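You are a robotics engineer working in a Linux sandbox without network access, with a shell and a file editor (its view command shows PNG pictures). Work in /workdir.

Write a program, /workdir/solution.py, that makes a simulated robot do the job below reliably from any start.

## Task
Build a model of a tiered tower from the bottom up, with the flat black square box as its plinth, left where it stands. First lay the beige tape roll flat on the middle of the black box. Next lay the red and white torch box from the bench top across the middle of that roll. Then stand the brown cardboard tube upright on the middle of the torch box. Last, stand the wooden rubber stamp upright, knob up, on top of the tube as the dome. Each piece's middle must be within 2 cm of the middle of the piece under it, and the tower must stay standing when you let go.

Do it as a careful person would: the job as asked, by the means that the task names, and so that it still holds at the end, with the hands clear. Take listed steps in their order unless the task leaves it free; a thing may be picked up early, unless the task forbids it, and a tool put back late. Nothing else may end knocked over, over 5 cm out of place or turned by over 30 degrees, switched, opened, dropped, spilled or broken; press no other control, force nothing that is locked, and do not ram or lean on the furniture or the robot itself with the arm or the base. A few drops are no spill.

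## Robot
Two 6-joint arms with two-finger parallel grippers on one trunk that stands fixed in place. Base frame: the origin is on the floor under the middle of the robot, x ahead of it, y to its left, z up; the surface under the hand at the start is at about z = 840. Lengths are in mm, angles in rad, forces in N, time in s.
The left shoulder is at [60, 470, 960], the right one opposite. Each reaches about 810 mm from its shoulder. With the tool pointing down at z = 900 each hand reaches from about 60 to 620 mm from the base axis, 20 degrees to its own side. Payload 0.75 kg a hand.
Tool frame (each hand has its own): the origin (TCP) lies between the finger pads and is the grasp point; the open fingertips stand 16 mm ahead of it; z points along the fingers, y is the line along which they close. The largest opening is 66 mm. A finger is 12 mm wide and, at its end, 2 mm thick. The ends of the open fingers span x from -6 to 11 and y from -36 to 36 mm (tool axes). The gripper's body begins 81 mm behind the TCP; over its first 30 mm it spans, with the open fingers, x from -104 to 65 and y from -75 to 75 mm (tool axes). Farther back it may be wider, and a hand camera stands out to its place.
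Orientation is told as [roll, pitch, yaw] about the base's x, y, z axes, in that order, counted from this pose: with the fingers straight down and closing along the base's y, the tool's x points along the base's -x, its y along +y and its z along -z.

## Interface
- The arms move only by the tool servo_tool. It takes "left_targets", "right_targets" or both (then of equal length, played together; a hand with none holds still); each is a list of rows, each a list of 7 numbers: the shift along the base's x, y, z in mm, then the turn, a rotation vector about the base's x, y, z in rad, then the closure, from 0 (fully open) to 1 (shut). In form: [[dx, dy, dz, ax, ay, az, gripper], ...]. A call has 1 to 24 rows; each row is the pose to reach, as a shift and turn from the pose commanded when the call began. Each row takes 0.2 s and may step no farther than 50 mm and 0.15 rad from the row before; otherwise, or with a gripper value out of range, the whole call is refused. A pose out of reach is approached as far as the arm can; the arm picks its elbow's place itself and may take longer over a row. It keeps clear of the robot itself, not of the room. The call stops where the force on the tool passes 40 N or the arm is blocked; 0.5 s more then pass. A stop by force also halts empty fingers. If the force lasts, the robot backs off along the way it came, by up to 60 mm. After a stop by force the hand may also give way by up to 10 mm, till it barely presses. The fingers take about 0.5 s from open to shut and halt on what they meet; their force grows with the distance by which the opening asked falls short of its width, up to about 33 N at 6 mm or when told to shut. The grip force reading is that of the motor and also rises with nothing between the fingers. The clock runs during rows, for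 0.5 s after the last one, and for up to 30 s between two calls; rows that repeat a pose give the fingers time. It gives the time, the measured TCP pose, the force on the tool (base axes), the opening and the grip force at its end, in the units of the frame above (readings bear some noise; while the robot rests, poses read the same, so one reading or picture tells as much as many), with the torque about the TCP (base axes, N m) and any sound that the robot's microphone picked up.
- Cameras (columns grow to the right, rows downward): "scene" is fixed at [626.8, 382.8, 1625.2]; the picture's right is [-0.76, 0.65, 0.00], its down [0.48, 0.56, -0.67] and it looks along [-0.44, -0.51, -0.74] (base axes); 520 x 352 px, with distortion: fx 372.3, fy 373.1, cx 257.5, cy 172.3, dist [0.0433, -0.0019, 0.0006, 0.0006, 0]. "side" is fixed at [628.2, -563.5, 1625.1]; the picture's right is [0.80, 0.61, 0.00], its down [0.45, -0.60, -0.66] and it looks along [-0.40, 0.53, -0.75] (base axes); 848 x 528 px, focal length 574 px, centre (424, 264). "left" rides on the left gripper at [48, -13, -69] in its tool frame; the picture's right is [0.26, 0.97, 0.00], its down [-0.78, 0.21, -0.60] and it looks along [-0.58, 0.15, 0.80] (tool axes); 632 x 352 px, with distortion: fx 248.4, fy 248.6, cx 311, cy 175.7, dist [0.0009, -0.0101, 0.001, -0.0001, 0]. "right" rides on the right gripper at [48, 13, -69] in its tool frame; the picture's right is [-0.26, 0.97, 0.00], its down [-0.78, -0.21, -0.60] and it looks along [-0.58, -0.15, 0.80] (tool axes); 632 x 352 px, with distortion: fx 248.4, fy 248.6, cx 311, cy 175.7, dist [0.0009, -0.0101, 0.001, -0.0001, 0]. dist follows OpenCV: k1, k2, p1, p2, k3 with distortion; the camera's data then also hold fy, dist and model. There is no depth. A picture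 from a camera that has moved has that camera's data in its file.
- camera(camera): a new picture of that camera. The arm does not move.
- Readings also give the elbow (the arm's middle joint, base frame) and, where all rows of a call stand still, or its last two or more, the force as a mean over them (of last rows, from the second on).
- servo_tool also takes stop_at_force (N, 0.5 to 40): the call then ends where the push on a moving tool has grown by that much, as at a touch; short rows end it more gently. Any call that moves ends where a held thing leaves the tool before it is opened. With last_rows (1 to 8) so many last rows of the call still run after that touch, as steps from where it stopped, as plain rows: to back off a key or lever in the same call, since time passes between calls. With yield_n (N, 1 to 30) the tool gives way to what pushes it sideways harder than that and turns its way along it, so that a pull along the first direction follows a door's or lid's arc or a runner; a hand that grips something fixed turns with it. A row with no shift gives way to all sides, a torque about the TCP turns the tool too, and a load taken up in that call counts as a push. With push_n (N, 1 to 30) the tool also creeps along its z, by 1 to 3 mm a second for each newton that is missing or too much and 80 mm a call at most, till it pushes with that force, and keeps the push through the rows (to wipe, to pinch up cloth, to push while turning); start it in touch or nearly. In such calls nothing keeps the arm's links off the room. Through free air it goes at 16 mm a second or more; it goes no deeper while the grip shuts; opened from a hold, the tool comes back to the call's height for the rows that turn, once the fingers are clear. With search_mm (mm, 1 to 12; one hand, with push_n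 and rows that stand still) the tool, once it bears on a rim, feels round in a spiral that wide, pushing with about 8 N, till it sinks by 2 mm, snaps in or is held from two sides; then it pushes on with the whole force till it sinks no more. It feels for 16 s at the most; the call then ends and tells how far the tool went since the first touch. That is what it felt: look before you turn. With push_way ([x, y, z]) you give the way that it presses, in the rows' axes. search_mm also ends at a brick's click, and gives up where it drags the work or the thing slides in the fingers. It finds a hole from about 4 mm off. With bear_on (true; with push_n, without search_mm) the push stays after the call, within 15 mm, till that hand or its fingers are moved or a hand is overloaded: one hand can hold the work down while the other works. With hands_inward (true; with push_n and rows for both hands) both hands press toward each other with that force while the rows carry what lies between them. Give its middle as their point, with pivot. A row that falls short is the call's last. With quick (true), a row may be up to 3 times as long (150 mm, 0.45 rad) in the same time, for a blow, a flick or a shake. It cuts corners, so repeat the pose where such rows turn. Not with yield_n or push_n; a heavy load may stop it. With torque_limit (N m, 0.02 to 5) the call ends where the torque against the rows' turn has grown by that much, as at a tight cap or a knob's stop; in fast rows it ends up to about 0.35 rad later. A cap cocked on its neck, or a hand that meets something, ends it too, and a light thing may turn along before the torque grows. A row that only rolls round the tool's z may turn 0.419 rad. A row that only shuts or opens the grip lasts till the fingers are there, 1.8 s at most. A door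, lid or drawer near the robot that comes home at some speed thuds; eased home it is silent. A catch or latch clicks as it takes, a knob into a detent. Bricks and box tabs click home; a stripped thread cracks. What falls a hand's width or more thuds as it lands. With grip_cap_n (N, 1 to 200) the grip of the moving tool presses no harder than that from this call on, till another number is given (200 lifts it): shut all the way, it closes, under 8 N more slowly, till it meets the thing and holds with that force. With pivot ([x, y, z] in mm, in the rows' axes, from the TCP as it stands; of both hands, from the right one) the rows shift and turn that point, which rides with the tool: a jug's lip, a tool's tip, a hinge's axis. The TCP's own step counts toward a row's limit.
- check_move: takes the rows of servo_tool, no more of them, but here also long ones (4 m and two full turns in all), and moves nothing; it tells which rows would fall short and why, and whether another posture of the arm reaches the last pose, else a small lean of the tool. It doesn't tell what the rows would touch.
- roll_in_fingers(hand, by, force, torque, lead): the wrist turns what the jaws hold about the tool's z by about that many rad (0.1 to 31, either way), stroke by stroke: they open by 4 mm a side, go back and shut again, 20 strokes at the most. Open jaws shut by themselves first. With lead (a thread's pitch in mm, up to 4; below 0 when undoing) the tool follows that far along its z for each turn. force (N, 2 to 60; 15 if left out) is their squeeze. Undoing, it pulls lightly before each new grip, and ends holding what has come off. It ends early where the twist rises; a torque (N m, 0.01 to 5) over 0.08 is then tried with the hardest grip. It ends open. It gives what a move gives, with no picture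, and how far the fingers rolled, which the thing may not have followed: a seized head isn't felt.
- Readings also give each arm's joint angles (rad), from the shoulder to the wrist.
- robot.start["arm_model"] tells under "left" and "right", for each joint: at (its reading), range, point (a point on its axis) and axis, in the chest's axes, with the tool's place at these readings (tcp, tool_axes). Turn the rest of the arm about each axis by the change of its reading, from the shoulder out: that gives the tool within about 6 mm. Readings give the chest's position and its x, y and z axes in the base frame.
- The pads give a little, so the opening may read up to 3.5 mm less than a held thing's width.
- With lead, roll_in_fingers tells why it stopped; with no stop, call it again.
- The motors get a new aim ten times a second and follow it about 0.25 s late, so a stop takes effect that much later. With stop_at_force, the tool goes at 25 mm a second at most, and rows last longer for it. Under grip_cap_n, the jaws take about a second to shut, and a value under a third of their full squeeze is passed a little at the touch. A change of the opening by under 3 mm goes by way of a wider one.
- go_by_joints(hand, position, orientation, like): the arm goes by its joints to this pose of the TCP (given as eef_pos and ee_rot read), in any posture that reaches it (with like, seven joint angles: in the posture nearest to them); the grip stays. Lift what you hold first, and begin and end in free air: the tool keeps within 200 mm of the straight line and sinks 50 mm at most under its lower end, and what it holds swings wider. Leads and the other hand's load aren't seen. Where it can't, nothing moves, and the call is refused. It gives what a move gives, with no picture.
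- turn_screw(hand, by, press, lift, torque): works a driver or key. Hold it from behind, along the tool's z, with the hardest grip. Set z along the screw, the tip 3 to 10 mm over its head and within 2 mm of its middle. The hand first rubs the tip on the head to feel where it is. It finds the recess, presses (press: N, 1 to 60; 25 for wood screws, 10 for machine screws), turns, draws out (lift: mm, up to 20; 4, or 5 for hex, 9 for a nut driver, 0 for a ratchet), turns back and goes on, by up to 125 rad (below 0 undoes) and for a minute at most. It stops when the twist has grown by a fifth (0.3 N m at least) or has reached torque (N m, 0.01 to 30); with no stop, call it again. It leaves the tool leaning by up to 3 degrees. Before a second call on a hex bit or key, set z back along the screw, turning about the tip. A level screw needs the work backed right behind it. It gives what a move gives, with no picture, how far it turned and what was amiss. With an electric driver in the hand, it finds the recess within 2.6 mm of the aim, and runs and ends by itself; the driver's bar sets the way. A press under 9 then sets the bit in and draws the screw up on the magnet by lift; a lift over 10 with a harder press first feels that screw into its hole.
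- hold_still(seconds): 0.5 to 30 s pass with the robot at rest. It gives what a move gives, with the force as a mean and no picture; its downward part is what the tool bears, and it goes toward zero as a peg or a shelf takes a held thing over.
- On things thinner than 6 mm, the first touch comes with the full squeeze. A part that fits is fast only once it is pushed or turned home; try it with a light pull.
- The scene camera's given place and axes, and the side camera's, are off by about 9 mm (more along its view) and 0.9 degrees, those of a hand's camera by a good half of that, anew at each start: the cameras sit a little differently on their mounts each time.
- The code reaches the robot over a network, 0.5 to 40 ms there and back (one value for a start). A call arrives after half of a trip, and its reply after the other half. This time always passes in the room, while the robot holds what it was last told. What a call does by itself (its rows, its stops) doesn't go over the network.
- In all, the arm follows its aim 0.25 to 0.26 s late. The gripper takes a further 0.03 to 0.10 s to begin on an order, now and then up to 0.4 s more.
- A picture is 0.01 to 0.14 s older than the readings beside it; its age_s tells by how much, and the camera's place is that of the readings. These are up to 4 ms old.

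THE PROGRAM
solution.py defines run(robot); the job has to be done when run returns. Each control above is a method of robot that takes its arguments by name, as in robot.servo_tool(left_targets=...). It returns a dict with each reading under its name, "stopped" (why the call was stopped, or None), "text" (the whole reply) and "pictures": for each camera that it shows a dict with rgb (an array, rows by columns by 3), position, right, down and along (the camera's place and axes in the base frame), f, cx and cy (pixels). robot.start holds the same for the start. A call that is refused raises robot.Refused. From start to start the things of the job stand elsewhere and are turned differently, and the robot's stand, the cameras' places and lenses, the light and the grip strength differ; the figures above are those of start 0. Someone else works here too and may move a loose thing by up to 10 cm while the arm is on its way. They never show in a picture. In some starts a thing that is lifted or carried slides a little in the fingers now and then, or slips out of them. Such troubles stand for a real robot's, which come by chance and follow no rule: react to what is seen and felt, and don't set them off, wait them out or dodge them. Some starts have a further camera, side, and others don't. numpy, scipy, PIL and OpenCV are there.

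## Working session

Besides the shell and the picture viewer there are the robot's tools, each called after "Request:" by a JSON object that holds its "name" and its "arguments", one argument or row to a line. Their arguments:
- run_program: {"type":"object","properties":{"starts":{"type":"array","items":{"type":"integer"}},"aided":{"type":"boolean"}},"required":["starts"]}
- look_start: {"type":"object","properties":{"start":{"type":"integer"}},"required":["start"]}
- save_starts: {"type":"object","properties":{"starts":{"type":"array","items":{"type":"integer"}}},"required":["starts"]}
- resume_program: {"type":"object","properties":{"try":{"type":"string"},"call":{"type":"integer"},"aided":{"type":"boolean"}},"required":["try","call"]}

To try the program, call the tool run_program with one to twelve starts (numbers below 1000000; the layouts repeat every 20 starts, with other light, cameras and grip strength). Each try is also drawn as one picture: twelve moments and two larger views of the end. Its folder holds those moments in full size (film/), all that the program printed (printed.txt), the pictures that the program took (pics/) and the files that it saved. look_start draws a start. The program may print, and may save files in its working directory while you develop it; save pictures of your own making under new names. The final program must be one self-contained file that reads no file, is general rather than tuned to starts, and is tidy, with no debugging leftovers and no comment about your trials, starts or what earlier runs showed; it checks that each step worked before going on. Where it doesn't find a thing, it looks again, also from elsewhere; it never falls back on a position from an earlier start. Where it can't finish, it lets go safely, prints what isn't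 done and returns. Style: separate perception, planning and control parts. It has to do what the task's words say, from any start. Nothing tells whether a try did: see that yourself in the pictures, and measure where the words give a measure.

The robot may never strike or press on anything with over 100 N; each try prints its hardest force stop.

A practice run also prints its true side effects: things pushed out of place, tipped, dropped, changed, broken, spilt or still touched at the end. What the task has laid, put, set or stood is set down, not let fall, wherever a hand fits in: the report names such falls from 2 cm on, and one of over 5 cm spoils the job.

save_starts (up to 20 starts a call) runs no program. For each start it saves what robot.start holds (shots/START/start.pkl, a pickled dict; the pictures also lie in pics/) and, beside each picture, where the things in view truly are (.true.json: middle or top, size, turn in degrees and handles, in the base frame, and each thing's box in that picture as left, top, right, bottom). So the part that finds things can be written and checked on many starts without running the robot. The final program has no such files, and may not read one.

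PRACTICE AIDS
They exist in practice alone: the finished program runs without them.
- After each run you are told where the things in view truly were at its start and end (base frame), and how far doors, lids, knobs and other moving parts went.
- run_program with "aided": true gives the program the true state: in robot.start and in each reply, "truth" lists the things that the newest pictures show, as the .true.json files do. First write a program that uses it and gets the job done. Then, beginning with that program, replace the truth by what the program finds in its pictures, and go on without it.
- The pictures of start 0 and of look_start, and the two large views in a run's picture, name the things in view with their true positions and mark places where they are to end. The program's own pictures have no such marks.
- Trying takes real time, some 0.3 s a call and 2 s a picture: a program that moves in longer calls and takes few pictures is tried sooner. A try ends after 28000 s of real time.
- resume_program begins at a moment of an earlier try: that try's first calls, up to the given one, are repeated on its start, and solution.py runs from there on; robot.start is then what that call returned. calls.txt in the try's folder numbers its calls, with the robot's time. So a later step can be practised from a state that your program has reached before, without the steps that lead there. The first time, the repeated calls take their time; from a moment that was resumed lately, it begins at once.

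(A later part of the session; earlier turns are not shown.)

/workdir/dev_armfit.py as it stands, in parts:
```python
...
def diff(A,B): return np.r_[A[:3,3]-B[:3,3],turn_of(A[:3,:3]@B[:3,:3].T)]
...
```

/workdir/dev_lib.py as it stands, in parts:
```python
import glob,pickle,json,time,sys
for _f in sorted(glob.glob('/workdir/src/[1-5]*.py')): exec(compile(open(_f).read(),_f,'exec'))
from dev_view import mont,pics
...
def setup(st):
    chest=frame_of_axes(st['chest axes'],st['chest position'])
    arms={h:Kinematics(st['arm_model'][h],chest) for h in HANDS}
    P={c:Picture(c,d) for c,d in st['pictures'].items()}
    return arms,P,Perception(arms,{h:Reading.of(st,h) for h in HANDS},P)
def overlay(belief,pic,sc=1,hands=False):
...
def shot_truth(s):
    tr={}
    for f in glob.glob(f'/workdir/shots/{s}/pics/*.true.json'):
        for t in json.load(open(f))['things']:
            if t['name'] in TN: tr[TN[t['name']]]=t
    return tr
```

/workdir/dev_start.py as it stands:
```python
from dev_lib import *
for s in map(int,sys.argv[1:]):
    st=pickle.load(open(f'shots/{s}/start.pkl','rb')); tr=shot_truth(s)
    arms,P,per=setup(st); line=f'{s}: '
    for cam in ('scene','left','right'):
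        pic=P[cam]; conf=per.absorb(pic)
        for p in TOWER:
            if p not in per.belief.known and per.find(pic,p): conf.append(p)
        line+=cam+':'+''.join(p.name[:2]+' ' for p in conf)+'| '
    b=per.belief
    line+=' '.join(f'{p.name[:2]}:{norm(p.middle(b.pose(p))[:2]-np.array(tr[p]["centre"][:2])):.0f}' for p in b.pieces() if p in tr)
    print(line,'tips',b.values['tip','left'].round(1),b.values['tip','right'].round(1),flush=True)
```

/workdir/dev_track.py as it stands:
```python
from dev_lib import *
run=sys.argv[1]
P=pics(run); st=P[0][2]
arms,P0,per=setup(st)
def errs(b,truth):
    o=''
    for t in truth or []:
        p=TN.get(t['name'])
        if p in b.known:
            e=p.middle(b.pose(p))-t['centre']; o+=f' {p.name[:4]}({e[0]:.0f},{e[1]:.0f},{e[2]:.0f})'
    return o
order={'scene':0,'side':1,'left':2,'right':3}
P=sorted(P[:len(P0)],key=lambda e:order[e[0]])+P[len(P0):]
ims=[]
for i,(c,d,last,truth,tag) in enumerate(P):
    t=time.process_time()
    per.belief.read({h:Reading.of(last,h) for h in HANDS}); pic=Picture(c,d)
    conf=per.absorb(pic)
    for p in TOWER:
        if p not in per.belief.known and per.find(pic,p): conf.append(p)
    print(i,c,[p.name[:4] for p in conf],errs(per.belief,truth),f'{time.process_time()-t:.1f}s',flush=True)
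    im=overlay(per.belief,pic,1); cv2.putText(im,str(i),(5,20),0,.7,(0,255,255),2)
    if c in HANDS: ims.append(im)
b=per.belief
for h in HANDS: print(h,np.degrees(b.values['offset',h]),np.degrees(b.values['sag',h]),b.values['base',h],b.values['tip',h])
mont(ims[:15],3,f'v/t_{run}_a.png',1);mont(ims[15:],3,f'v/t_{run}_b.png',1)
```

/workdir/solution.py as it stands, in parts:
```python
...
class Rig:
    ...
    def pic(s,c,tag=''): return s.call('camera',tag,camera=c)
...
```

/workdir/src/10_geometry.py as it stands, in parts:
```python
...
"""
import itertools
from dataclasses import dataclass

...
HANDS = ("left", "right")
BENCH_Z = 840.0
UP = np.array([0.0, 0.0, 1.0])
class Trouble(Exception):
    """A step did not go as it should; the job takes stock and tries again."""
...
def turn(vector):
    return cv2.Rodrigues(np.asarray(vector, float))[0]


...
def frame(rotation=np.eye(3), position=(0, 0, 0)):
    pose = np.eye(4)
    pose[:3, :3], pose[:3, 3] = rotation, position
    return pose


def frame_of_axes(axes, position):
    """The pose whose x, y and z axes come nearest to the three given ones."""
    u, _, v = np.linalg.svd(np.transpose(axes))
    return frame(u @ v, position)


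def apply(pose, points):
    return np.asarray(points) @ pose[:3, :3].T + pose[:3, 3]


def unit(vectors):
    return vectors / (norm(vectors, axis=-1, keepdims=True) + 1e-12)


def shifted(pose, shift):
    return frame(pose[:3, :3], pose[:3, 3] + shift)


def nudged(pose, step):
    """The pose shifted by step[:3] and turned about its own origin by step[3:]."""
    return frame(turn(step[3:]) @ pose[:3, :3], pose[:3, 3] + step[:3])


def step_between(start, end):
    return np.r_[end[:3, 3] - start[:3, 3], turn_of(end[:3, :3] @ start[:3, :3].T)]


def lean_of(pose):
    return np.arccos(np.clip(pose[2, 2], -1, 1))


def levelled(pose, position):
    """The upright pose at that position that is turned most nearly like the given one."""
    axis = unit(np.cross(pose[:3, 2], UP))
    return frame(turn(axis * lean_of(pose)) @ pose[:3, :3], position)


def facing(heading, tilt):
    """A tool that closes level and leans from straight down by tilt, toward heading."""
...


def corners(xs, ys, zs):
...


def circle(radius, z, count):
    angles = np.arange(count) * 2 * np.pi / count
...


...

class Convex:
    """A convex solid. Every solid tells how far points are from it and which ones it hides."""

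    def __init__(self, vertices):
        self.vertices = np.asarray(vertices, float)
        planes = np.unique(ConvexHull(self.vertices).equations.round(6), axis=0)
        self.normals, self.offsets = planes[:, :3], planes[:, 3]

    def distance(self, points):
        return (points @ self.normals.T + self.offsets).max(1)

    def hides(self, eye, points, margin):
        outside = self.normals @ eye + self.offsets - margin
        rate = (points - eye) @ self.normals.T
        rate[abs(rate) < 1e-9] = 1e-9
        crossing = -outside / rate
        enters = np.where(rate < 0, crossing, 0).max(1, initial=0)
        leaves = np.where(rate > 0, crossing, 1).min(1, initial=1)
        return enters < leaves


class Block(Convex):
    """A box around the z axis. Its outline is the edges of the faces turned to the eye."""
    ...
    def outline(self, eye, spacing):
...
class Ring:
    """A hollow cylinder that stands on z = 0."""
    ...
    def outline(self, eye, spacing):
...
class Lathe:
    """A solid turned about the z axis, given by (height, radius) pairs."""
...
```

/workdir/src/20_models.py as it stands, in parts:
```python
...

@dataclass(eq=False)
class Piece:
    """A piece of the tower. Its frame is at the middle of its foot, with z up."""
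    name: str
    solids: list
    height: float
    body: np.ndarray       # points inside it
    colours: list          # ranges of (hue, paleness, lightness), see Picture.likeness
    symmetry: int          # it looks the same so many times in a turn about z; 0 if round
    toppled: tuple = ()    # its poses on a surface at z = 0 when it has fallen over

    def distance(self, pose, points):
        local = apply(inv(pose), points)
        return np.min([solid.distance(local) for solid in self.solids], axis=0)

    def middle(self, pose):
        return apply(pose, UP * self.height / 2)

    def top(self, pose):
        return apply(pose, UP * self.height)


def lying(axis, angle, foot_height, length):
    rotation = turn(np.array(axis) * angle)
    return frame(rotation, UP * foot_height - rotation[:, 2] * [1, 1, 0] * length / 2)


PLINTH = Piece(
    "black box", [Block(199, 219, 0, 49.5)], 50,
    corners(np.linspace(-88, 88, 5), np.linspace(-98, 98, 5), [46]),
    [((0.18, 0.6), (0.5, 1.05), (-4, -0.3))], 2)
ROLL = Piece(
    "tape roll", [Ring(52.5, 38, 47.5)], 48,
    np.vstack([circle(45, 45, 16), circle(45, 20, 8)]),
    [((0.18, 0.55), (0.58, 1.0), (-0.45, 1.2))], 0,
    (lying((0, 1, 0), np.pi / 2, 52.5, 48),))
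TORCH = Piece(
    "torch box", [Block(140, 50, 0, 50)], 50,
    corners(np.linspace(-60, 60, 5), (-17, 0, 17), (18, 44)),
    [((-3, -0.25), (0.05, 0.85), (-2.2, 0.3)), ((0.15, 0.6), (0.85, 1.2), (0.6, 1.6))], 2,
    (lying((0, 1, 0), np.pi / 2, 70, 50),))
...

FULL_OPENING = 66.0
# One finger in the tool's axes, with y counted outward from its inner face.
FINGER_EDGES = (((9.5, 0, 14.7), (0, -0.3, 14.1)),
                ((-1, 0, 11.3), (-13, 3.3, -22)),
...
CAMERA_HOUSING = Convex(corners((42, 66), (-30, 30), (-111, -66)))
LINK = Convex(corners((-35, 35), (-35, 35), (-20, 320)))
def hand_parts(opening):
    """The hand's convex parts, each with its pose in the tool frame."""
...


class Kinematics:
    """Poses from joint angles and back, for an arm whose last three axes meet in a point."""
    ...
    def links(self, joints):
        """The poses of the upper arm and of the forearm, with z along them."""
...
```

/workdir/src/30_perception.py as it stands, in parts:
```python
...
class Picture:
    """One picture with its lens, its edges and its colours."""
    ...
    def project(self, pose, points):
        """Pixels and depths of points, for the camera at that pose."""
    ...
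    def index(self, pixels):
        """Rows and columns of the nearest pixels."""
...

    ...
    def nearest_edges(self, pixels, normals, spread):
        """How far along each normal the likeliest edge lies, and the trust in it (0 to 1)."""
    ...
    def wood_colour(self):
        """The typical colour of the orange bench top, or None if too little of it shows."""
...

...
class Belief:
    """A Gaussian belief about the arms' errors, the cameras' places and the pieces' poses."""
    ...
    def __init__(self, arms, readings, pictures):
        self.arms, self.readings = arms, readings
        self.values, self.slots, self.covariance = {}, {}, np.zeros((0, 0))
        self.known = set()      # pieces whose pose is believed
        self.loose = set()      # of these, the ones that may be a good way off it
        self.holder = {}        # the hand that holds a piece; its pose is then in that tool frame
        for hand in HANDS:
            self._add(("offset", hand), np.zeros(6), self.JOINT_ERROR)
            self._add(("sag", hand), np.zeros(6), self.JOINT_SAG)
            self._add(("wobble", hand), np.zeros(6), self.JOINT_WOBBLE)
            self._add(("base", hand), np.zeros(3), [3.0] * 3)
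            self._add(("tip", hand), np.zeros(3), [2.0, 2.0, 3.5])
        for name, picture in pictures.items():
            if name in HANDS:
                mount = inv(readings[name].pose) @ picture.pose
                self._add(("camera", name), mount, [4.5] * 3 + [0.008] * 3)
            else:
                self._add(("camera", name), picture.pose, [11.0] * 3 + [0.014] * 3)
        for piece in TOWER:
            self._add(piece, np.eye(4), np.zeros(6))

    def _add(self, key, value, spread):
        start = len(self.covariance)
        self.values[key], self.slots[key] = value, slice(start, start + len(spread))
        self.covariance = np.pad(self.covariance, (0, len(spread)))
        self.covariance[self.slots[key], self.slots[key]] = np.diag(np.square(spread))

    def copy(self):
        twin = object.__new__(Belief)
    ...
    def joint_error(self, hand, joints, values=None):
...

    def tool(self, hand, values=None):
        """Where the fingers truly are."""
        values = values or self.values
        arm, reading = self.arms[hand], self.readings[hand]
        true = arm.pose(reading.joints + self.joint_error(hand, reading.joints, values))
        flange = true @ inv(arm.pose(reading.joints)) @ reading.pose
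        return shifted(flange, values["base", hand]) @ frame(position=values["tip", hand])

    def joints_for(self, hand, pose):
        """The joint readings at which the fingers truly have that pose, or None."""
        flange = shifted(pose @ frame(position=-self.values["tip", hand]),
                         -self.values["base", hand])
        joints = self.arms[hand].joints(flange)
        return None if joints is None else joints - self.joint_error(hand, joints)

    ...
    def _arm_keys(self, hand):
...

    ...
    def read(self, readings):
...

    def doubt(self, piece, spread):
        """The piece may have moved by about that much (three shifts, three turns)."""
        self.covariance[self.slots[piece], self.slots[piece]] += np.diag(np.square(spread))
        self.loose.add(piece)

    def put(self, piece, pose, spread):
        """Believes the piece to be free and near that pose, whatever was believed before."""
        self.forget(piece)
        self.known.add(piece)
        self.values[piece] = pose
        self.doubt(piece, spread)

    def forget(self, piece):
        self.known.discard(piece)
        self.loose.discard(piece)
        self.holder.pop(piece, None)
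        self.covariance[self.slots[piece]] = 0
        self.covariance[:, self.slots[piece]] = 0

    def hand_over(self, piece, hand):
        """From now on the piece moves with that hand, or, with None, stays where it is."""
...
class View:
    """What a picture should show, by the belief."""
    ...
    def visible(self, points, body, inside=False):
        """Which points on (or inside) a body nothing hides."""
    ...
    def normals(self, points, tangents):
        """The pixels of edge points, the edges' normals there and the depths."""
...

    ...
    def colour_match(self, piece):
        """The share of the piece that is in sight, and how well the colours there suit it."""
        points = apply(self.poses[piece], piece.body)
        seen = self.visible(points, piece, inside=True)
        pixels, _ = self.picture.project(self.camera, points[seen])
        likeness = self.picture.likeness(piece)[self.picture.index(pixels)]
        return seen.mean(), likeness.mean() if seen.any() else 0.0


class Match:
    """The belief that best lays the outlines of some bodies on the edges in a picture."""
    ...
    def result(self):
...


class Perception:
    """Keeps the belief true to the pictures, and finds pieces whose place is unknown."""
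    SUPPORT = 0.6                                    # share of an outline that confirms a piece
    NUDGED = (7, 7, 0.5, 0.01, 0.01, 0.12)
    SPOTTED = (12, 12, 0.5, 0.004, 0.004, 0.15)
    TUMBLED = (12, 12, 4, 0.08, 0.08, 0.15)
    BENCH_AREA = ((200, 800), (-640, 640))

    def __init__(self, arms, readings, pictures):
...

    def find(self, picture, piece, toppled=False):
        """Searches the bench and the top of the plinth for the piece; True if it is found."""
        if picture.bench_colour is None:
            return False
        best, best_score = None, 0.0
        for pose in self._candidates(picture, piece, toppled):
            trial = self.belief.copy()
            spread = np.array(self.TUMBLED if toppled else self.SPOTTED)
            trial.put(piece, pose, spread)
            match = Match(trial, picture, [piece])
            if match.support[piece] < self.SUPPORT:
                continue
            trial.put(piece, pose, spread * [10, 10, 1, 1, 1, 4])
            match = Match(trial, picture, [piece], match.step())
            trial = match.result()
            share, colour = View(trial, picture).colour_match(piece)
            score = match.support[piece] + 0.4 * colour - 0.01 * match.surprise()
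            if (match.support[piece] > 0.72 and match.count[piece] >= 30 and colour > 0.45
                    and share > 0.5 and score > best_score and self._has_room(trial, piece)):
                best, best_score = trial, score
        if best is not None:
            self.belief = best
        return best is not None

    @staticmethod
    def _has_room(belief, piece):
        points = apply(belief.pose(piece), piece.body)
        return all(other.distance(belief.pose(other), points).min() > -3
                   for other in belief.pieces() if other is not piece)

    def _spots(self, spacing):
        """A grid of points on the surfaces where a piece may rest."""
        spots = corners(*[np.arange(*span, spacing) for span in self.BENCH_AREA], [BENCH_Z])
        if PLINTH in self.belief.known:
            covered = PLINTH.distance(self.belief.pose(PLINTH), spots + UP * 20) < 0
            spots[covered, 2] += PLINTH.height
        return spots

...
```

```bash
cd /workdir && python - <<'EOF'
s=open('src/30_perception.py').read()

# ---- belief: tool_at, pivoted doubt
old=s[s.index('    def tool(self, hand, values=None):'):s.index('    def joints_for(self, hand, pose):')]
new='''    def tool(self, hand, values=None, joints=None):
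        """Where the fingers truly are, now or at other joint readings."""
        values = values or self.values
        joints = self.readings[hand].joints if joints is None else joints
        flange = self.arms[hand].pose(joints + self.joint_error(hand, joints, values))
        return shifted(flange, values["base", hand]) @ frame(position=values["tip", hand])

'''
s=s.replace(old,new)
old=s[s.index('    def doubt(self, piece, spread):'):s.index('    def put(self, piece, pose, spread):')]
new='''    def doubt(self, piece, spread):
        """The piece may have moved by about that much (three shifts, three turns).

        A held piece moves along the tool's axes and turns about the fingertips.
        """
        motion = np.diag(np.array(spread, float))
        if piece in self.holder:
            motion[:3] += np.cross(motion[3:].T, self.values[piece][:3, 3]).T
        self.covariance[self.slots[piece], self.slots[piece]] += motion @ motion.T
        self.loose.add(piece)

    def distrust(self, camera):
        """Opens again what has been learnt about a camera and the arm that it rides on."""
        for key in self._arm_keys(camera if camera in HANDS else None) + [("camera", camera)]:
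            self.covariance[self.slots[key], self.slots[key]] += self.priors[key]

'''
s=s.replace(old,new)
s=s.replace('''        self.values, self.slots, self.covariance = {}, {}, np.zeros((0, 0))
''','''        self.values, self.slots, self.priors = {}, {}, {}
        self.covariance = np.zeros((0, 0))
''')
s=s.replace('''        self.covariance[self.slots[key], self.slots[key]] = np.diag(np.square(spread))

    def copy''','''        self.priors[key] = np.diag(np.square(spread))
        self.covariance[self.slots[key], self.slots[key]] = self.priors[key]

    def copy''')

old=s[s.index('class Perception:'):s.index('    def find(self, picture, piece, toppled=False):')]
new='''@dataclass
class Sighting:
    """What some pictures told about the pieces."""
    pictures: list
    confirmed: set      # pieces that are where they are now believed to be
    missed: set         # pieces that should have been in plain sight, but were not

    def __add__(self, other):
        confirmed = self.confirmed | other.confirmed
        return Sighting(self.pictures + other.pictures, confirmed,
                        (self.missed | other.missed) - confirmed)


class Perception:
    """Keeps the belief true to the pictures, and finds pieces whose place is unknown."""
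    # Shares of an outline that have to be found in a picture
    WEAK, FAIR, FIRM = 0.6, 0.72, 0.85
    # How far a piece may be off: three shifts and three turns
    SPOTTED = (12, 12, 0.5, 0.004, 0.004, 0.15)
    TUMBLED = (12, 12, 4, 0.08, 0.08, 0.15)
    SHOVED = ((7, 7, 0.5, 0.01, 0.01, 0.12), (30, 30, 0.5, 0.004, 0.004, 0.2))
    SLID = ((4, 1, 4, 0.03, 0.08, 0.03), (10, 2, 10, 0.08, 0.25, 0.08))
    BENCH_AREA = ((200, 800), (-640, 640))

    def __init__(self, arms, readings, pictures):
        self.belief = Belief(arms, readings, pictures)
        self.bench_colours = {}
        self.refuted = {piece: [] for piece in TOWER}      # where it was sought in vain

    def absorb(self, picture):
        """Updates the belief with a picture."""
        if self.bench_colours.get(picture.camera) is None:
            self.bench_colours[picture.camera] = picture.wood_colour()
        picture.bench_colour = self.bench_colours[picture.camera]
        if picture.camera in HANDS and picture.camera not in self.belief.holder.values():
            self._match_together(self.belief, picture, [picture.camera])
        view = View(self.belief, picture)
        counts = {piece: view.visible(view.outline(piece, 4)[0], piece).sum()
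                  for piece in self.belief.pieces()}
        in_sight = [piece for piece in counts if counts[piece] >= Match.FEWEST_POINTS]
        steady = [piece for piece in in_sight if piece not in self.belief.loose]
        confirmed = self._match_together(self.belief, picture, steady)
        if not confirmed and len(steady) >= 2:
            wary = self.belief.copy()
            wary.distrust(picture.camera)
            confirmed = self._match_together(wary, picture, steady, fewest=2)
        confirmed += [piece for piece in in_sight
                      if piece not in confirmed and self._track(picture, piece)]
        missed = {piece for piece in in_sight if piece not in confirmed and counts[piece] >= 35}
        return Sighting([picture], set(confirmed), missed)

    def _match_together(self, belief, picture, bodies, fewest=1):
        """Matches the bodies at once, leaving out those whose outline isn't clearly there."""
        while len(bodies) >= fewest:
            match = Match(belief, picture, bodies)
            worst = min(bodies, key=match.support.get)
            if match.support[worst] >= self.FIRM:
                self.belief = match.result()
                return bodies
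            bodies = [body for body in bodies if body != worst]
        return []

    def _track(self, picture, piece):
        """Matches one piece, which may have stayed, or have moved a little or a good way."""
        spreads = (np.zeros(6), *(self.SLID if piece in self.belief.holder else self.SHOVED))
        best, best_score = None, 0.0
        for rank, spread in enumerate(spreads):
            trial = self.belief.copy()
            trial.doubt(piece, spread)
            match = Match(trial, picture, [piece])
            support, trial = match.support[piece], match.result()
            score = support - 0.07 * rank
            enough = (support >= self.FAIR and match.count[piece] >= 35 if rank
                      else support >= self.WEAK)
            if enough and score > best_score and View(trial, picture).colour_match(piece)[1] > 0.3:
                best, best_score = trial, score
            if best_score >= self.FIRM:
                break
        if best is not None:
            self.belief = best
        return best is not None

    def give_up(self, piece):
        """The piece is not where it was believed to be."""
        self.refuted[piece].append(piece.middle(self.belief.pose(piece)))
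        self.belief.forget(piece)

'''
s=s.replace(old,new)
s=s.replace("if match.support[piece] < self.SUPPORT:","if match.support[piece] < self.WEAK:")
s=s.replace("if (match.support[piece] > 0.72 and match.count","if (match.support[piece] > self.FAIR and match.count")
s=s.replace('''        """The share of the piece that is in sight, and how well the colours there suit it."""
        points = apply(self.poses[piece], piece.body)
        seen = self.visible(points, piece, inside=True)
        pixels, _ = self.picture.project(self.camera, points[seen])
        likeness = self.picture.likeness(piece)[self.picture.index(pixels)]
        return seen.mean(), likeness.mean() if seen.any() else 0.0
''','''        """The share of the piece that is in sight, and how well the colours there suit it."""
        points = apply(self.poses[piece], piece.body)
        seen = self.visible(points, piece, inside=True)
        if seen.sum() < 3 or self.picture.bench_colour is None:
            return seen.mean(), 0.5
        pixels, _ = self.picture.project(self.camera, points[seen])
        return seen.mean(), self.picture.likeness(piece)[self.picture.index(pixels)].mean()
''')
open('src/30_perception.py','w').write(s)

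s=open('src/20_models.py').read()
old=s[s.index('@dataclass\nclass Reading:'):]
new='''@dataclass
class Reading:
    """What the motors of one arm tell."""
    joints: np.ndarray
    opening: float

    @classmethod
    def of(cls, reply, hand, arm):
        """The tool's pose is told more finely than the joints, so these are worked out from it."""
        rotation = Rotation.from_euler("xyz", reply[hand + "_ee_rot"]).as_matrix() @ facing(0, 0)
        told = np.array(reply[hand + "_joint angles"])[arm.JOINTS]
        joints = arm.joints(frame(rotation, reply[hand + "_eef_pos"]))
        agree = joints is not None and abs(joints - told).max() < 0.05
        return cls(joints if agree else told, reply[hand + "_opening"])


'''
s=s.replace(old,new)
old=s[s.index('@dataclass(eq=False)\nclass Piece:'):s.index('FULL_OPENING')]
new='''@dataclass
class Hold:
    """Where the fingers take a piece, in its frame."""
    radius: float
    height: float
    width: float           # of the piece there
    opening: float         # of the fingers as they come and go
    tilt: float            # of the tool, as it suits the piece best
    headings: int          # of the tool, so many in a full turn


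@dataclass(eq=False)
class Piece:
    """A piece of the tower. Its frame is at the middle of its foot, with z up."""
    name: str
    solids: list
    height: float
    body: np.ndarray       # points inside it
    colours: list          # ranges of (hue, paleness, lightness), see Picture.likeness
    symmetry: int          # it looks the same so many times in a turn about z; 0 if round
    hold: Hold = None
    toppled: tuple = ()    # its poses on a surface at z = 0 when it has fallen over
    reversible: bool = True     # it may be used upside down

    def distance(self, pose, points):
        local = apply(inv(pose), points)
        return np.min([solid.distance(local) for solid in self.solids], axis=0)

    def middle(self, pose):
        return apply(pose, UP * self.height / 2)

    def top(self, pose):
        return apply(pose, UP * self.height)

    def upside_down(self, pose):
        return pose @ frame(turn([0, np.pi, 0]), UP * self.height)

    @functools.cached_property
    def skin(self):
        return skin(lambda points: self.distance(np.eye(4), points),
                    (-112, -112, 0), (112, 112, self.height), 7)


def lying(axis, angle, foot_height, length):
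    rotation = turn(np.array(axis) * angle)
    return frame(rotation, UP * foot_height - rotation[:, 2] * [1, 1, 0] * length / 2)


PLINTH = Piece(
    "black box", [Block(199, 219, 0, 49.5)], height=50, symmetry=2,
    body=corners(np.linspace(-88, 88, 5), np.linspace(-98, 98, 5), [46]),
    colours=[((0.18, 0.6), (0.5, 1.05), (-4, -0.3))])
ROLL = Piece(
    "tape roll", [Ring(52.5, 38, 47.5)], height=48, symmetry=0,
    body=np.vstack([circle(45, 45, 16), circle(45, 20, 8)]),
    colours=[((0.18, 0.55), (0.58, 1.0), (-0.45, 1.2))],
    hold=Hold(radius=45, height=32, width=15, opening=40, tilt=0.4, headings=24),
    toppled=(lying((0, 1, 0), np.pi / 2, 52.5, 48),))
TORCH = Piece(
    "torch box", [Block(140, 50, 0, 50)], height=50, symmetry=2,
    body=corners(np.linspace(-60, 60, 5), (-17, 0, 17), (18, 44)),
    colours=[((-3, -0.25), (0.05, 0.85), (-2.2, 0.3)), ((0.15, 0.6), (0.85, 1.2), (0.6, 1.6))],
    hold=Hold(radius=0, height=33, width=50, opening=66, tilt=0.45, headings=2),
    toppled=(lying((0, 1, 0), np.pi / 2, 70, 50),))
TUBE = Piece(
    "cardboard tube", [Ring(16.5, 13.1, 104)], height=104, symmetry=0,
    body=np.vstack([circle(10, z, 4) for z in np.linspace(10, 96, 6)]),
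    colours=[((-0.15, 0.24), (0.4, 0.75), (-1.1, 0.5))],
    hold=Hold(radius=0, height=68, width=33, opening=58, tilt=0.7, headings=24),
    toppled=(lying((0, 1, 0), np.pi / 2, 16.5, 104),))
STAMP = Piece(
    "rubber stamp",
    [Block(61, 30.5, 2.3, 15.1),
     Lathe([(15.5, 8.2), (28, 7.1), (37, 7.1), (45, 9.7), (53, 14.5), (61, 15.8), (70, 14.6),
            (77.5, 7.3), (78, 0)])], height=78, symmetry=2,
    body=np.vstack([corners((-24, -8, 8, 24), (-9, 9), [12]), circle(9, 56, 5), circle(9, 68, 5),
                    corners([0], [0], (26, 38, 48))]),
    colours=[((-0.02, 0.32), (0.42, 0.75), (-0.5, 0.9))],
    hold=Hold(radius=0, height=60, width=32, opening=56, tilt=0.8, headings=24),
    toppled=(lying((1, 0, 0), np.pi / 2, 15.8, 78), lying((0, 1, 0), 1.89, 34, 78)),
    reversible=False)
TOWER = (PLINTH, ROLL, TORCH, TUBE, STAMP)

'''
s=s.replace(old,new)
s=s.replace('FULL_OPENING = 66.0\n','FULL_OPENING = 66.0\nPAD = np.array([3.0, 0.0, 3.0])      # the middle of the pads in the tool frame\n')
open('src/20_models.py','w').write(s)

s=open('src/10_geometry.py').read()
s=s.replace("import itertools\n","import functools\nimport itertools\n")
s=s.replace('''class Convex:
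''','''def skin(distance, low, high, spacing):
    """Points on the surface of a solid that lies between two corners."""
    grid = corners(*[np.arange(a - spacing / 2, b + spacing, spacing) for a, b in zip(low, high)])
    points = grid[abs(distance(grid)) < 0.75 * spacing]
    depth = distance(points)
    outward = unit(np.transpose([distance(points + 0.1 * axis) - depth for axis in np.eye(3)]))
    points = points - depth[:, None] * outward
    return points[np.unique(np.rint(points / (0.7 * spacing)), axis=0, return_index=True)[1]]


class Convex:
''')
s=s.replace('''        return (points @ self.normals.T + self.offsets).max(1)

''','''        return (points @ self.normals.T + self.offsets).max(1)

    @functools.cached_property
    def skin(self):
        return skin(self.distance, self.vertices.min(0), self.vertices.max(0), 22)

''')
open('src/10_geometry.py','w').write(s)

s=open('src/30_perception.py').read()
s=s.replace("mount = inv(readings[name].pose) @ picture.pose","mount = inv(arms[name].pose(readings[name].joints)) @ picture.pose")
s=s.replace('''    @staticmethod
    def _has_room(belief, piece):
        points = apply(belief.pose(piece), piece.body)
        return all(other.distance(belief.pose(other), points).min() > -3
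                   for other in belief.pieces() if other is not piece)
''','''    def _may_be(self, belief, piece, picture):
        """It has room there, and no closer look than this has shown that place empty."""
        pose = belief.pose(piece)
        if picture.camera not in HANDS and any(norm(piece.middle(pose) - place) < 20
                                               for place in self.refuted[piece]):
            return False
        return all(other.distance(belief.pose(other), apply(pose, piece.body)).min() > -3
                   for other in belief.pieces() if other is not piece)
''')
s=s.replace("self._has_room(trial, piece)","self._may_be(trial, piece, picture)")
open('src/30_perception.py','w').write(s)
s=open('dev_lib.py').read()
s=s.replace("Reading.of(st,h)","Reading.of(st,h,arms[h])").replace("[1-5]*.py","[1-6]*.py")
open('dev_lib.py','w').write(s)
s=open('dev_track.py').read()
s=s.replace("Reading.of(last,h)","Reading.of(last,h,arms[h])").replace("conf=per.absorb(pic)","conf=list(per.absorb(pic).confirmed)")
open('dev_track.py','w').write(s)
s=open('dev_start.py').read()
s=s.replace("conf=per.absorb(pic)","conf=list(per.absorb(pic).confirmed)")
open('dev_start.py','w').write(s)
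EOF
cat > src/40_planning.py <<'EOF'
# ======================================================================================
# Planning
# ======================================================================================

def other_hand(hand):
    return HANDS[1 - HANDS.index(hand)]


def backed(tool, distance):
    """The tool drawn back along its fingers."""
    return shifted(tool, -distance * tool[:3, 2])


def heading_of(tool):
    """Where a tool that closes level leans to."""
    return np.arctan2(-tool[0, 1], tool[1, 1])


@dataclass
class Transfer:
    """A way to move a piece."""
    piece: Piece
    hand: str
    grip: np.ndarray        # the tool in the piece's frame
    upside_down: bool       # the piece's frame is to be turned over first
    release: np.ndarray     # the tool as it lets go


class Obstacles:
    """What a hand has to keep clear of: the bench, some pieces and the other arm."""
    ARM_MARGIN = 25

    def __init__(self, belief, hand, pieces, other_postures=None):
        self.belief, self.hand = belief, hand
        self.things = np.vstack([np.zeros((0, 3))] + [apply(belief.pose(piece), piece.skin)
                                                      for piece in pieces])
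        other = other_hand(hand)
        if other_postures is None:
            other_postures = [belief.readings[other].joints]
        self.arm = np.vstack([np.zeros((0, 3))] + [
            apply(pose, part.skin) for joints in other_postures
            for part, pose in self._parts(other, joints, FULL_OPENING)])

    def _parts(self, hand, joints, opening):
        tool = self.belief.tool(hand, joints=joints)
        return [(CAMERA_HOUSING, tool), (LINK, self.belief.arms[hand].links(joints)[1]),
                *[(part, tool @ place) for part, place in hand_parts(opening)]]

    def clearance(self, joints, opening, load=None):
        """The room left round the hand, the forearm and the held piece."""
        parts = self._parts(self.hand, joints, opening)
        tool = parts[0][1]
        room = min(apply(pose, part.vertices)[:, 2].min() for part, pose in parts) - BENCH_Z
        if load:
            carried = tool @ self.belief.values[load]
            room = min(room, apply(carried, load.skin)[:, 2].min() - BENCH_Z)
        for points, margin in ((self.things, 0), (self.arm, self.ARM_MARGIN)):
            for part, pose in parts:
                local = apply(inv(pose), points)
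                room = min(room, part.distance(local).min(initial=np.inf) - margin)
            if load:
                room = min(room, load.distance(carried, points).min(initial=np.inf) - margin)
        return room


class Planner:
    """Chooses grips, viewpoints and routes from the current belief."""
    APPROACH = 80           # mm that the tool comes and goes along its fingers
    HOVER = 35              # mm over its place at which a piece is first lined up
    ROUTE_ROOM = 40

    def __init__(self, perception):
        self.perception = perception

    @property
    def belief(self):
        return self.perception.belief

    def obstacles(self, hand, but=(), other_postures=None):
        pieces = [piece for piece in self.belief.pieces()
                  if piece not in but and self.belief.holder.get(piece) != hand]
        return Obstacles(self.belief, hand, pieces, other_postures)

    def joints(self, hand, tool):
        joints = self.belief.joints_for(hand, tool)
        if joints is None:
            raise Trouble(f"the {hand} hand cannot reach {tool[:3, 3].round()}")
        return joints

    def _strain(self, hand, *tools):
        """How awkward the worst of these poses is: near full stretch or a straight wrist."""
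        arm, worst = self.belief.arms[hand], 0.0
        for tool in tools:
            joints, slack = self.belief.joints_for(hand, tool), arm.slack(tool)
            if joints is None or slack < 10 or joints[arm.WRIST_BEND] < 0.2:
                return np.inf
            worst = max(worst, (max(0, 45 - slack) / 20) ** 2
                        + (max(0, 0.5 - joints[arm.WRIST_BEND]) / 0.2) ** 2
                        + (joints[3] / 1.6) ** 2 + (joints[5] / 2.0) ** 2)
        return worst

    def _crowding(self, obstacles, opening, tools, least=5, ample=30):
        room = min(obstacles.clearance(self.joints(obstacles.hand, tool), opening) for tool in tools)
        return np.inf if room < least else 4 * (max(0, ample - room) / (ample - least)) ** 2

    @staticmethod
    def _cheapest(options, extra_cost):
        """The (cost, option) that is least once the dearer to reckon extra cost is added."""
        best = np.inf, None
        for cost, option in sorted(options, key=lambda entry: entry[0]):
            if cost >= best[0]:
                break
            cost += extra_cost(option)
            if cost < best[0]:
                best = cost, option
        return best

    # ---- grips

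    def transfer(self, piece, place):
        """The best way to stand the piece with its foot at that place, or None."""
        hold, pose = piece.hold, self.belief.pose(piece)
        turned = piece.reversible and lean_of(pose) > 1
        ends = [(False, pose)] + [(True, piece.upside_down(pose))] * turned
        around = {hand: self.obstacles(hand, [piece], []) for hand in HANDS}
        options = []
        for hand, side, tilt in itertools.product(HANDS, (-1, 1) if hold.radius else (0,),
                                                  np.radians(range(-100, 101, 5))):
            rotation = facing(0, tilt)
            grip = frame(rotation, (0, side * hold.radius, hold.height)) @ frame(position=-PAD)
            cost = ((abs(tilt) - hold.tilt) / 0.3) ** 2 + 6 * (tilt < 0)
            picks = []
            for (upside_down, end), step in itertools.product(ends, range(hold.headings)):
                turned_grip = frame(turn(UP * 2 * np.pi * step / hold.headings)) @ grip
                tool = end @ turned_grip
                if abs(tool[2, 1]) < 0.2 and tool[2, 2] < -0.15:
                    picks.append((self._pick_cost(hand, tool), turned_grip, upside_down))
            picks = [pick for pick in picks if pick[0] < np.inf]
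            if picks and self._fits(piece, grip):
                placing, release = self._release(piece, grip, place, around[hand])
                options += [(cost + picking + placing, Transfer(piece, hand, *way, release))
                            for picking, *way in picks]

        def crowding(plan):
            tool = dict(ends)[plan.upside_down] @ plan.grip
            tools = [backed(tool, back) for back in (0, self.APPROACH / 2, self.APPROACH)]
            return self._crowding(around[plan.hand], hold.opening, tools, least=2)

        return self._cheapest(options, crowding)[1]

    def _pick_cost(self, hand, tool):
        """A hand that comes straight from its shoulder keeps off whatever lies beyond the piece."""
        strain = self._strain(hand, tool, backed(tool, self.APPROACH), shifted(tool, UP * self.HOVER))
        outward = self.belief.arms[hand].heading(tool[:3, 3])
        astray = norm(tool[:2, 2]) - tool[:2, 2] @ [np.cos(outward), np.sin(outward)]
        return strain + 6 * astray

    @staticmethod
    def _fits(piece, grip):
        """Whether the open hand can come to the grip without touching the piece."""
        return all(part.distance(apply(inv(backed(grip, back) @ place), piece.skin)).min() > 3
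                   for part, place in hand_parts(piece.hold.opening) + [(CAMERA_HOUSING, np.eye(4))]
                   for back in (0, 15, 30))

    def _release(self, piece, grip, place, obstacles):
        """The (cost, tool pose) at which a piece in that grip is best stood at the place."""
        hand, options = obstacles.hand, []
        outward = self.belief.arms[hand].heading(place) - heading_of(grip)
        for swing in np.radians(range(-180, 180, 12)):
            tool = frame(turn(UP * (outward + swing)), place) @ grip
            options.append((self._strain(hand, tool, shifted(tool, UP * self.HOVER),
                                         backed(tool, self.APPROACH)), tool))
        return self._cheapest(options, lambda tool: self._crowding(
            obstacles, piece.hold.opening, [tool, backed(tool, self.APPROACH / 2)]))

    def release(self, piece, place):
        """The tool pose that stands a held piece at the place, as it now lies in the fingers."""
        hand = self.belief.holder[piece]
        _, tool = self._release(piece, inv(self.belief.values[piece]), place, self.obstacles(hand))
        if tool is None:
            raise Trouble(f"the {piece.name} cannot be set down in this grip")
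        return tool

    def upright(self, piece, place):
        """The nearest tool pose at which a held piece is upright with its foot at the place."""
        return levelled(self.belief.pose(piece), place) @ inv(self.belief.values[piece])

    # ---- viewpoints

    def rest(self, hand):
        """A pose high on the hand's own side."""
        shoulder = self.belief.arms[hand].shoulder
        heading = -np.sign(shoulder[1]) * 0.45
        return frame(facing(heading, 0.25),
                     shoulder + [300 * np.cos(heading), 300 * np.sin(heading), 220])

    def viewpoint(self, hand, target, distance, elevation, lowest, other_postures=None):
        """The (cost, tool pose) from which the hand's camera has the target in its middle."""
        mount = self.belief.values["camera", hand]
        obstacles = self.obstacles(hand, other_postures=other_postures)
        outward, options = self.belief.arms[hand].heading(target), []
        for swing, rise, stretch in itertools.product(np.radians(range(-45, 46, 15)),
                                                      np.radians(range(-10, 41, 10)),
                                                      (0.85, 1, 1.2, 1.45, 1.8)):
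            tilt = np.pi / 2 - np.arccos(mount[2, 2]) - elevation - rise
            rotation = facing(outward + swing, tilt)
            tool = frame(rotation, target - rotation @ apply(mount, UP * distance * stretch))
            if tool[2, 3] >= lowest:
                options.append((self._strain(hand, tool) + (swing / 0.5) ** 2 + (rise / 0.25) ** 2
                                + (np.log(stretch) / 0.2) ** 2, tool))
        return self._cheapest(options, lambda tool: self._crowding(
            obstacles, FULL_OPENING, [tool], least=25, ample=60))

    # ---- routes

    def line(self, hand, tool):
        """Postures along the straight way to a pose."""
        start = self.belief.tool(hand)
        step = step_between(start, tool)
        count = int(norm(step[:3]) / 15) + 1
        return [self.joints(hand, nudged(start, step * (i + 1) / count)) for i in range(count)]

    def route(self, hand, tool):
        """The postures to pass through on a clear way to a pose."""
        belief, obstacles = self.belief, self.obstacles(hand)
        load = next((piece for piece, holder in belief.holder.items() if holder == hand), None)
        start, end = belief.readings[hand].joints, self.joints(hand, tool)
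        opening = belief.readings[hand].opening
        ends = [(belief.tool(hand, joints=joints)[:3, 3], obstacles.clearance(joints, opening, load))
                for joints in (start, end)]

        @functools.cache
        def shortfall(first, last):
            """How much nearer to something a leg comes than it needs to."""
            worst, count = 0.0, int(abs(np.subtract(last, first)).max() / 0.05) + 2
            for joints in np.linspace(first, last, count)[1:]:
                here = belief.tool(hand, joints=joints)[:3, 3]
                wanted = min(self.ROUTE_ROOM,
                             *[room - 4 + 0.25 * norm(here - point) for point, room in ends])
                worst = max(worst, wanted - obstacles.clearance(joints, opening, load))
            return worst

        options = []
        for first, middle, last in itertools.product(self._aloft(hand, belief.tool(hand)),
                                                     ([], [self.joints(hand, self.rest(hand))]),
                                                     self._aloft(hand, tool)):
            postures = np.array([start, *first, *middle, *last, end])
            length = norm(np.diff(postures, axis=0) * [1, 1, 1, 0.3, 0.3, 0.2], axis=1).sum()
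            options.append((length + 0.1 * len(postures), postures))
        cost, postures = self._cheapest(options, lambda way: max(
            shortfall(tuple(first), tuple(last)) for first, last in zip(way, way[1:])) / 2)
        if cost > 18:
            raise Trouble(f"there is no clear way for the {hand} hand")
        return list(postures[1:])

    def _aloft(self, hand, tool):
        """Ways to go higher than a pose: none, and postures above it and nearer to the shoulder."""
        inward = unit((self.belief.arms[hand].shoulder - tool[:3, 3]) * [1, 1, 0])
        postures = [self.belief.joints_for(hand, shifted(tool, rise * (UP + draw * inward)))
                    for rise, draw in ((50, 0), (110, 0), (70, 1), (170, 0.4), (260, 0.4))]
        return [[]] + [[joints] for joints in postures if joints is not None]


EOF
cat > src/50_control.py <<'EOF'
# ======================================================================================
# Control
# ======================================================================================

class Control:
    """Moves the arms to postures and works the fingers.

    Friction lets each joint stand anywhere within some play of its aim. A joint that is to
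    turn back has that play taken up first, so that the tool keeps to its way.
    """
    PLAY = np.array([3, 22, 10, 4, 6, 3]) / 1000
    PLAY_TAKEN = 0.85
    NOT_WORTH_A_REVERSAL = np.array([0.7, 1.5, 1.5, 3, 3, 4]) / 1000
    ROWS_A_CALL = 24
    BRISK, CAREFUL, GENTLE = 30, 12, 3      # mm a row

    def __init__(self, robot, perception):
        self.robot, self.perception = robot, perception
        self.play = {hand: np.zeros(6) for hand in HANDS}
        self.closure = {hand: 1 - self.reading(hand).opening / FULL_OPENING for hand in HANDS}

    def reading(self, hand):
        return self.perception.belief.readings[hand]

    def _read(self, reply):
        belief = self.perception.belief
        belief.read({hand: Reading.of(reply, hand, belief.arms[hand]) for hand in HANDS})

    def _send(self, hand, rows):
        try:
            reply = self.robot.servo_tool(**{hand + "_targets": np.round(rows, 5).tolist()})
        except self.robot.Refused as refusal:
            raise Trouble(f"a move of the {hand} hand was refused: {refusal}") from None
        self._read(reply)
        if reply["stopped"]:
            self.play[hand] = np.zeros(6)
            raise Trouble(f"the {hand} hand was stopped: {reply['stopped']}")

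    def pause(self, seconds=0.5):
        self._read(self.robot.hold_still(seconds=seconds))

    def picture(self, camera):
        return Picture(camera, self.robot.camera(camera=camera)["pictures"][camera])

    def move(self, hand, postures, pace):
        """Goes through the postures in one smooth stroke."""
        arm, start = self.perception.belief.arms[hand], self.reading(hand).joints
        path = np.array([start, *postures])
        change = path[-1] - start
        held_back = (abs(path - start).max(0) < self.NOT_WORTH_A_REVERSAL) & (change * self.play[hand] <= 0)
        path[:, held_back] = start[held_back]
        path, play, aims = self._paced(arm, path, pace), self.play[hand], []
        for here, there in zip(path, path[1:]):
            ahead = np.sign(there - here) * self.PLAY
            turning = (ahead != 0) & (ahead * play <= 0)
            play = np.where(turning, play + self.PLAY_TAKEN * (ahead - play), play)
            if not aims and turning.any():
                aims.append(here + play)
            aims.append(there + play)
        poses = self._in_rows([arm.pose(aim) for aim in [start + self.play[hand], *aims]])
        for first in range(0, len(poses) - 1, self.ROWS_A_CALL):
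            self._send(hand, [[*step_between(poses[first], pose), np.clip(self.closure[hand], 0, 1)]
                              for pose in poses[first + 1:first + 1 + self.ROWS_A_CALL]])
        arrived = self.reading(hand).joints
        last_way = np.sign(path[-1] - path[-2])
        followed = (arrived - start) * last_way > 0.003
        self.play[hand] = np.where(followed, last_way * self.PLAY,
                                   np.clip(aims[-1] - arrived, -self.PLAY, self.PLAY))

    @staticmethod
    def _paced(arm, path, pace):
        """One posture a row, at up to that pace, starting and ending slowly."""
        steps = np.array([step_between(arm.pose(a), arm.pose(b)) for a, b in zip(path, path[1:])])
        lengths = np.maximum(norm(steps[:, :3], axis=1), 300 * abs(np.diff(path, axis=0)).max(1))
        marks = np.r_[0, np.cumsum(lengths + 1e-6)]
        speeds = np.ones(int(marks[-1] / pace) + 2)
        speeds[[0, -1]] = 0.5
        places = marks[-1] * np.r_[0, np.cumsum(speeds)] / speeds.sum()
        return np.transpose([np.interp(places, marks, joint) for joint in path.T])

    @staticmethod
    def _in_rows(poses):
        """The poses, with more put in wherever a step would be too long for a row."""
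        rows = poses[:1]
        for start, end in zip(poses, poses[1:]):
            step = step_between(start, end)
            count = int(max(norm(step[:3]) / 48, norm(step[3:]) / 0.14)) + 1
            rows += [nudged(start, step * (i + 1) / count) for i in range(count)]
        return rows

    def fingers(self, hand, *openings):
        """Aims the fingers at each of these openings in turn."""
        closures = [1 - min(opening, FULL_OPENING) / FULL_OPENING for opening in openings]
        self.closure[hand] = closures[-1]
        self._send(hand, [[0] * 6 + [closure] for closure in closures])


EOF
cat > src/60_job.py <<'EOF'
# ======================================================================================
# The job
# ======================================================================================

class Job:
    """Takes stock, moves the next piece, checks it, and goes on until the tower stands."""
    MOST_STEPS = 16
    CENTRED = 12            # mm that a piece may be off the middle of the one under it
    PRESS = 1.0             # mm that a piece is lowered beyond its support

    def __init__(self, robot):
        start = robot.start
        chest = frame_of_axes(start["chest axes"], start["chest position"])
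        arms = {hand: Kinematics(start["arm_model"][hand], chest) for hand in HANDS}
        self.fixed_cameras = [camera for camera in start["pictures"] if camera not in HANDS]
        self.first_pictures = {camera: Picture(camera, start["pictures"][camera])
                               for camera in [*self.fixed_cameras, *HANDS]}
        readings = {hand: Reading.of(start, hand, arms[hand]) for hand in HANDS}
        self.perception = Perception(arms, readings, self.first_pictures)
        self.planner = Planner(self.perception)
        self.control = Control(robot, self.perception)
        self.homes = {}     # where each piece was taken from the bench

    @property
    def belief(self):
        return self.perception.belief

    def run(self):
        for picture in self.first_pictures.values():
            self.seek(self.perception.absorb(picture), toppled=False)
        for _ in range(self.MOST_STEPS):
            try:
                self.find_all()
                piece = self.first_amiss()
                if piece is None:
                    break
                self.build(piece)
            except Trouble as trouble:
                print("Trouble:", trouble)
        for hand in HANDS:
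            self.travel(hand, self.planner.rest(hand))
        self.look(*self.fixed_cameras, *HANDS)
        print("amiss:", self.first_amiss())

    # ---- looking

    def look(self, *cameras):
        self.control.pause()
        pictures = [self.control.picture(camera) for camera in cameras]
        return functools.reduce(Sighting.__add__, map(self.perception.absorb, pictures))

    def seek(self, sighting, toppled):
        for picture, piece in itertools.product(sighting.pictures, TOWER):
            if piece not in self.belief.known:
                self.perception.find(picture, piece, toppled)

    def find_all(self):
        if len(self.belief.known) < len(TOWER):
            raise Trouble("missing")

    def place_on(self, support):
        return support.top(self.belief.pose(support))

    def first_amiss(self):
        for support, piece in zip(TOWER, TOWER[1:]):
            pose = self.belief.pose(piece)
            offset = pose[:3, 3] - self.place_on(support)
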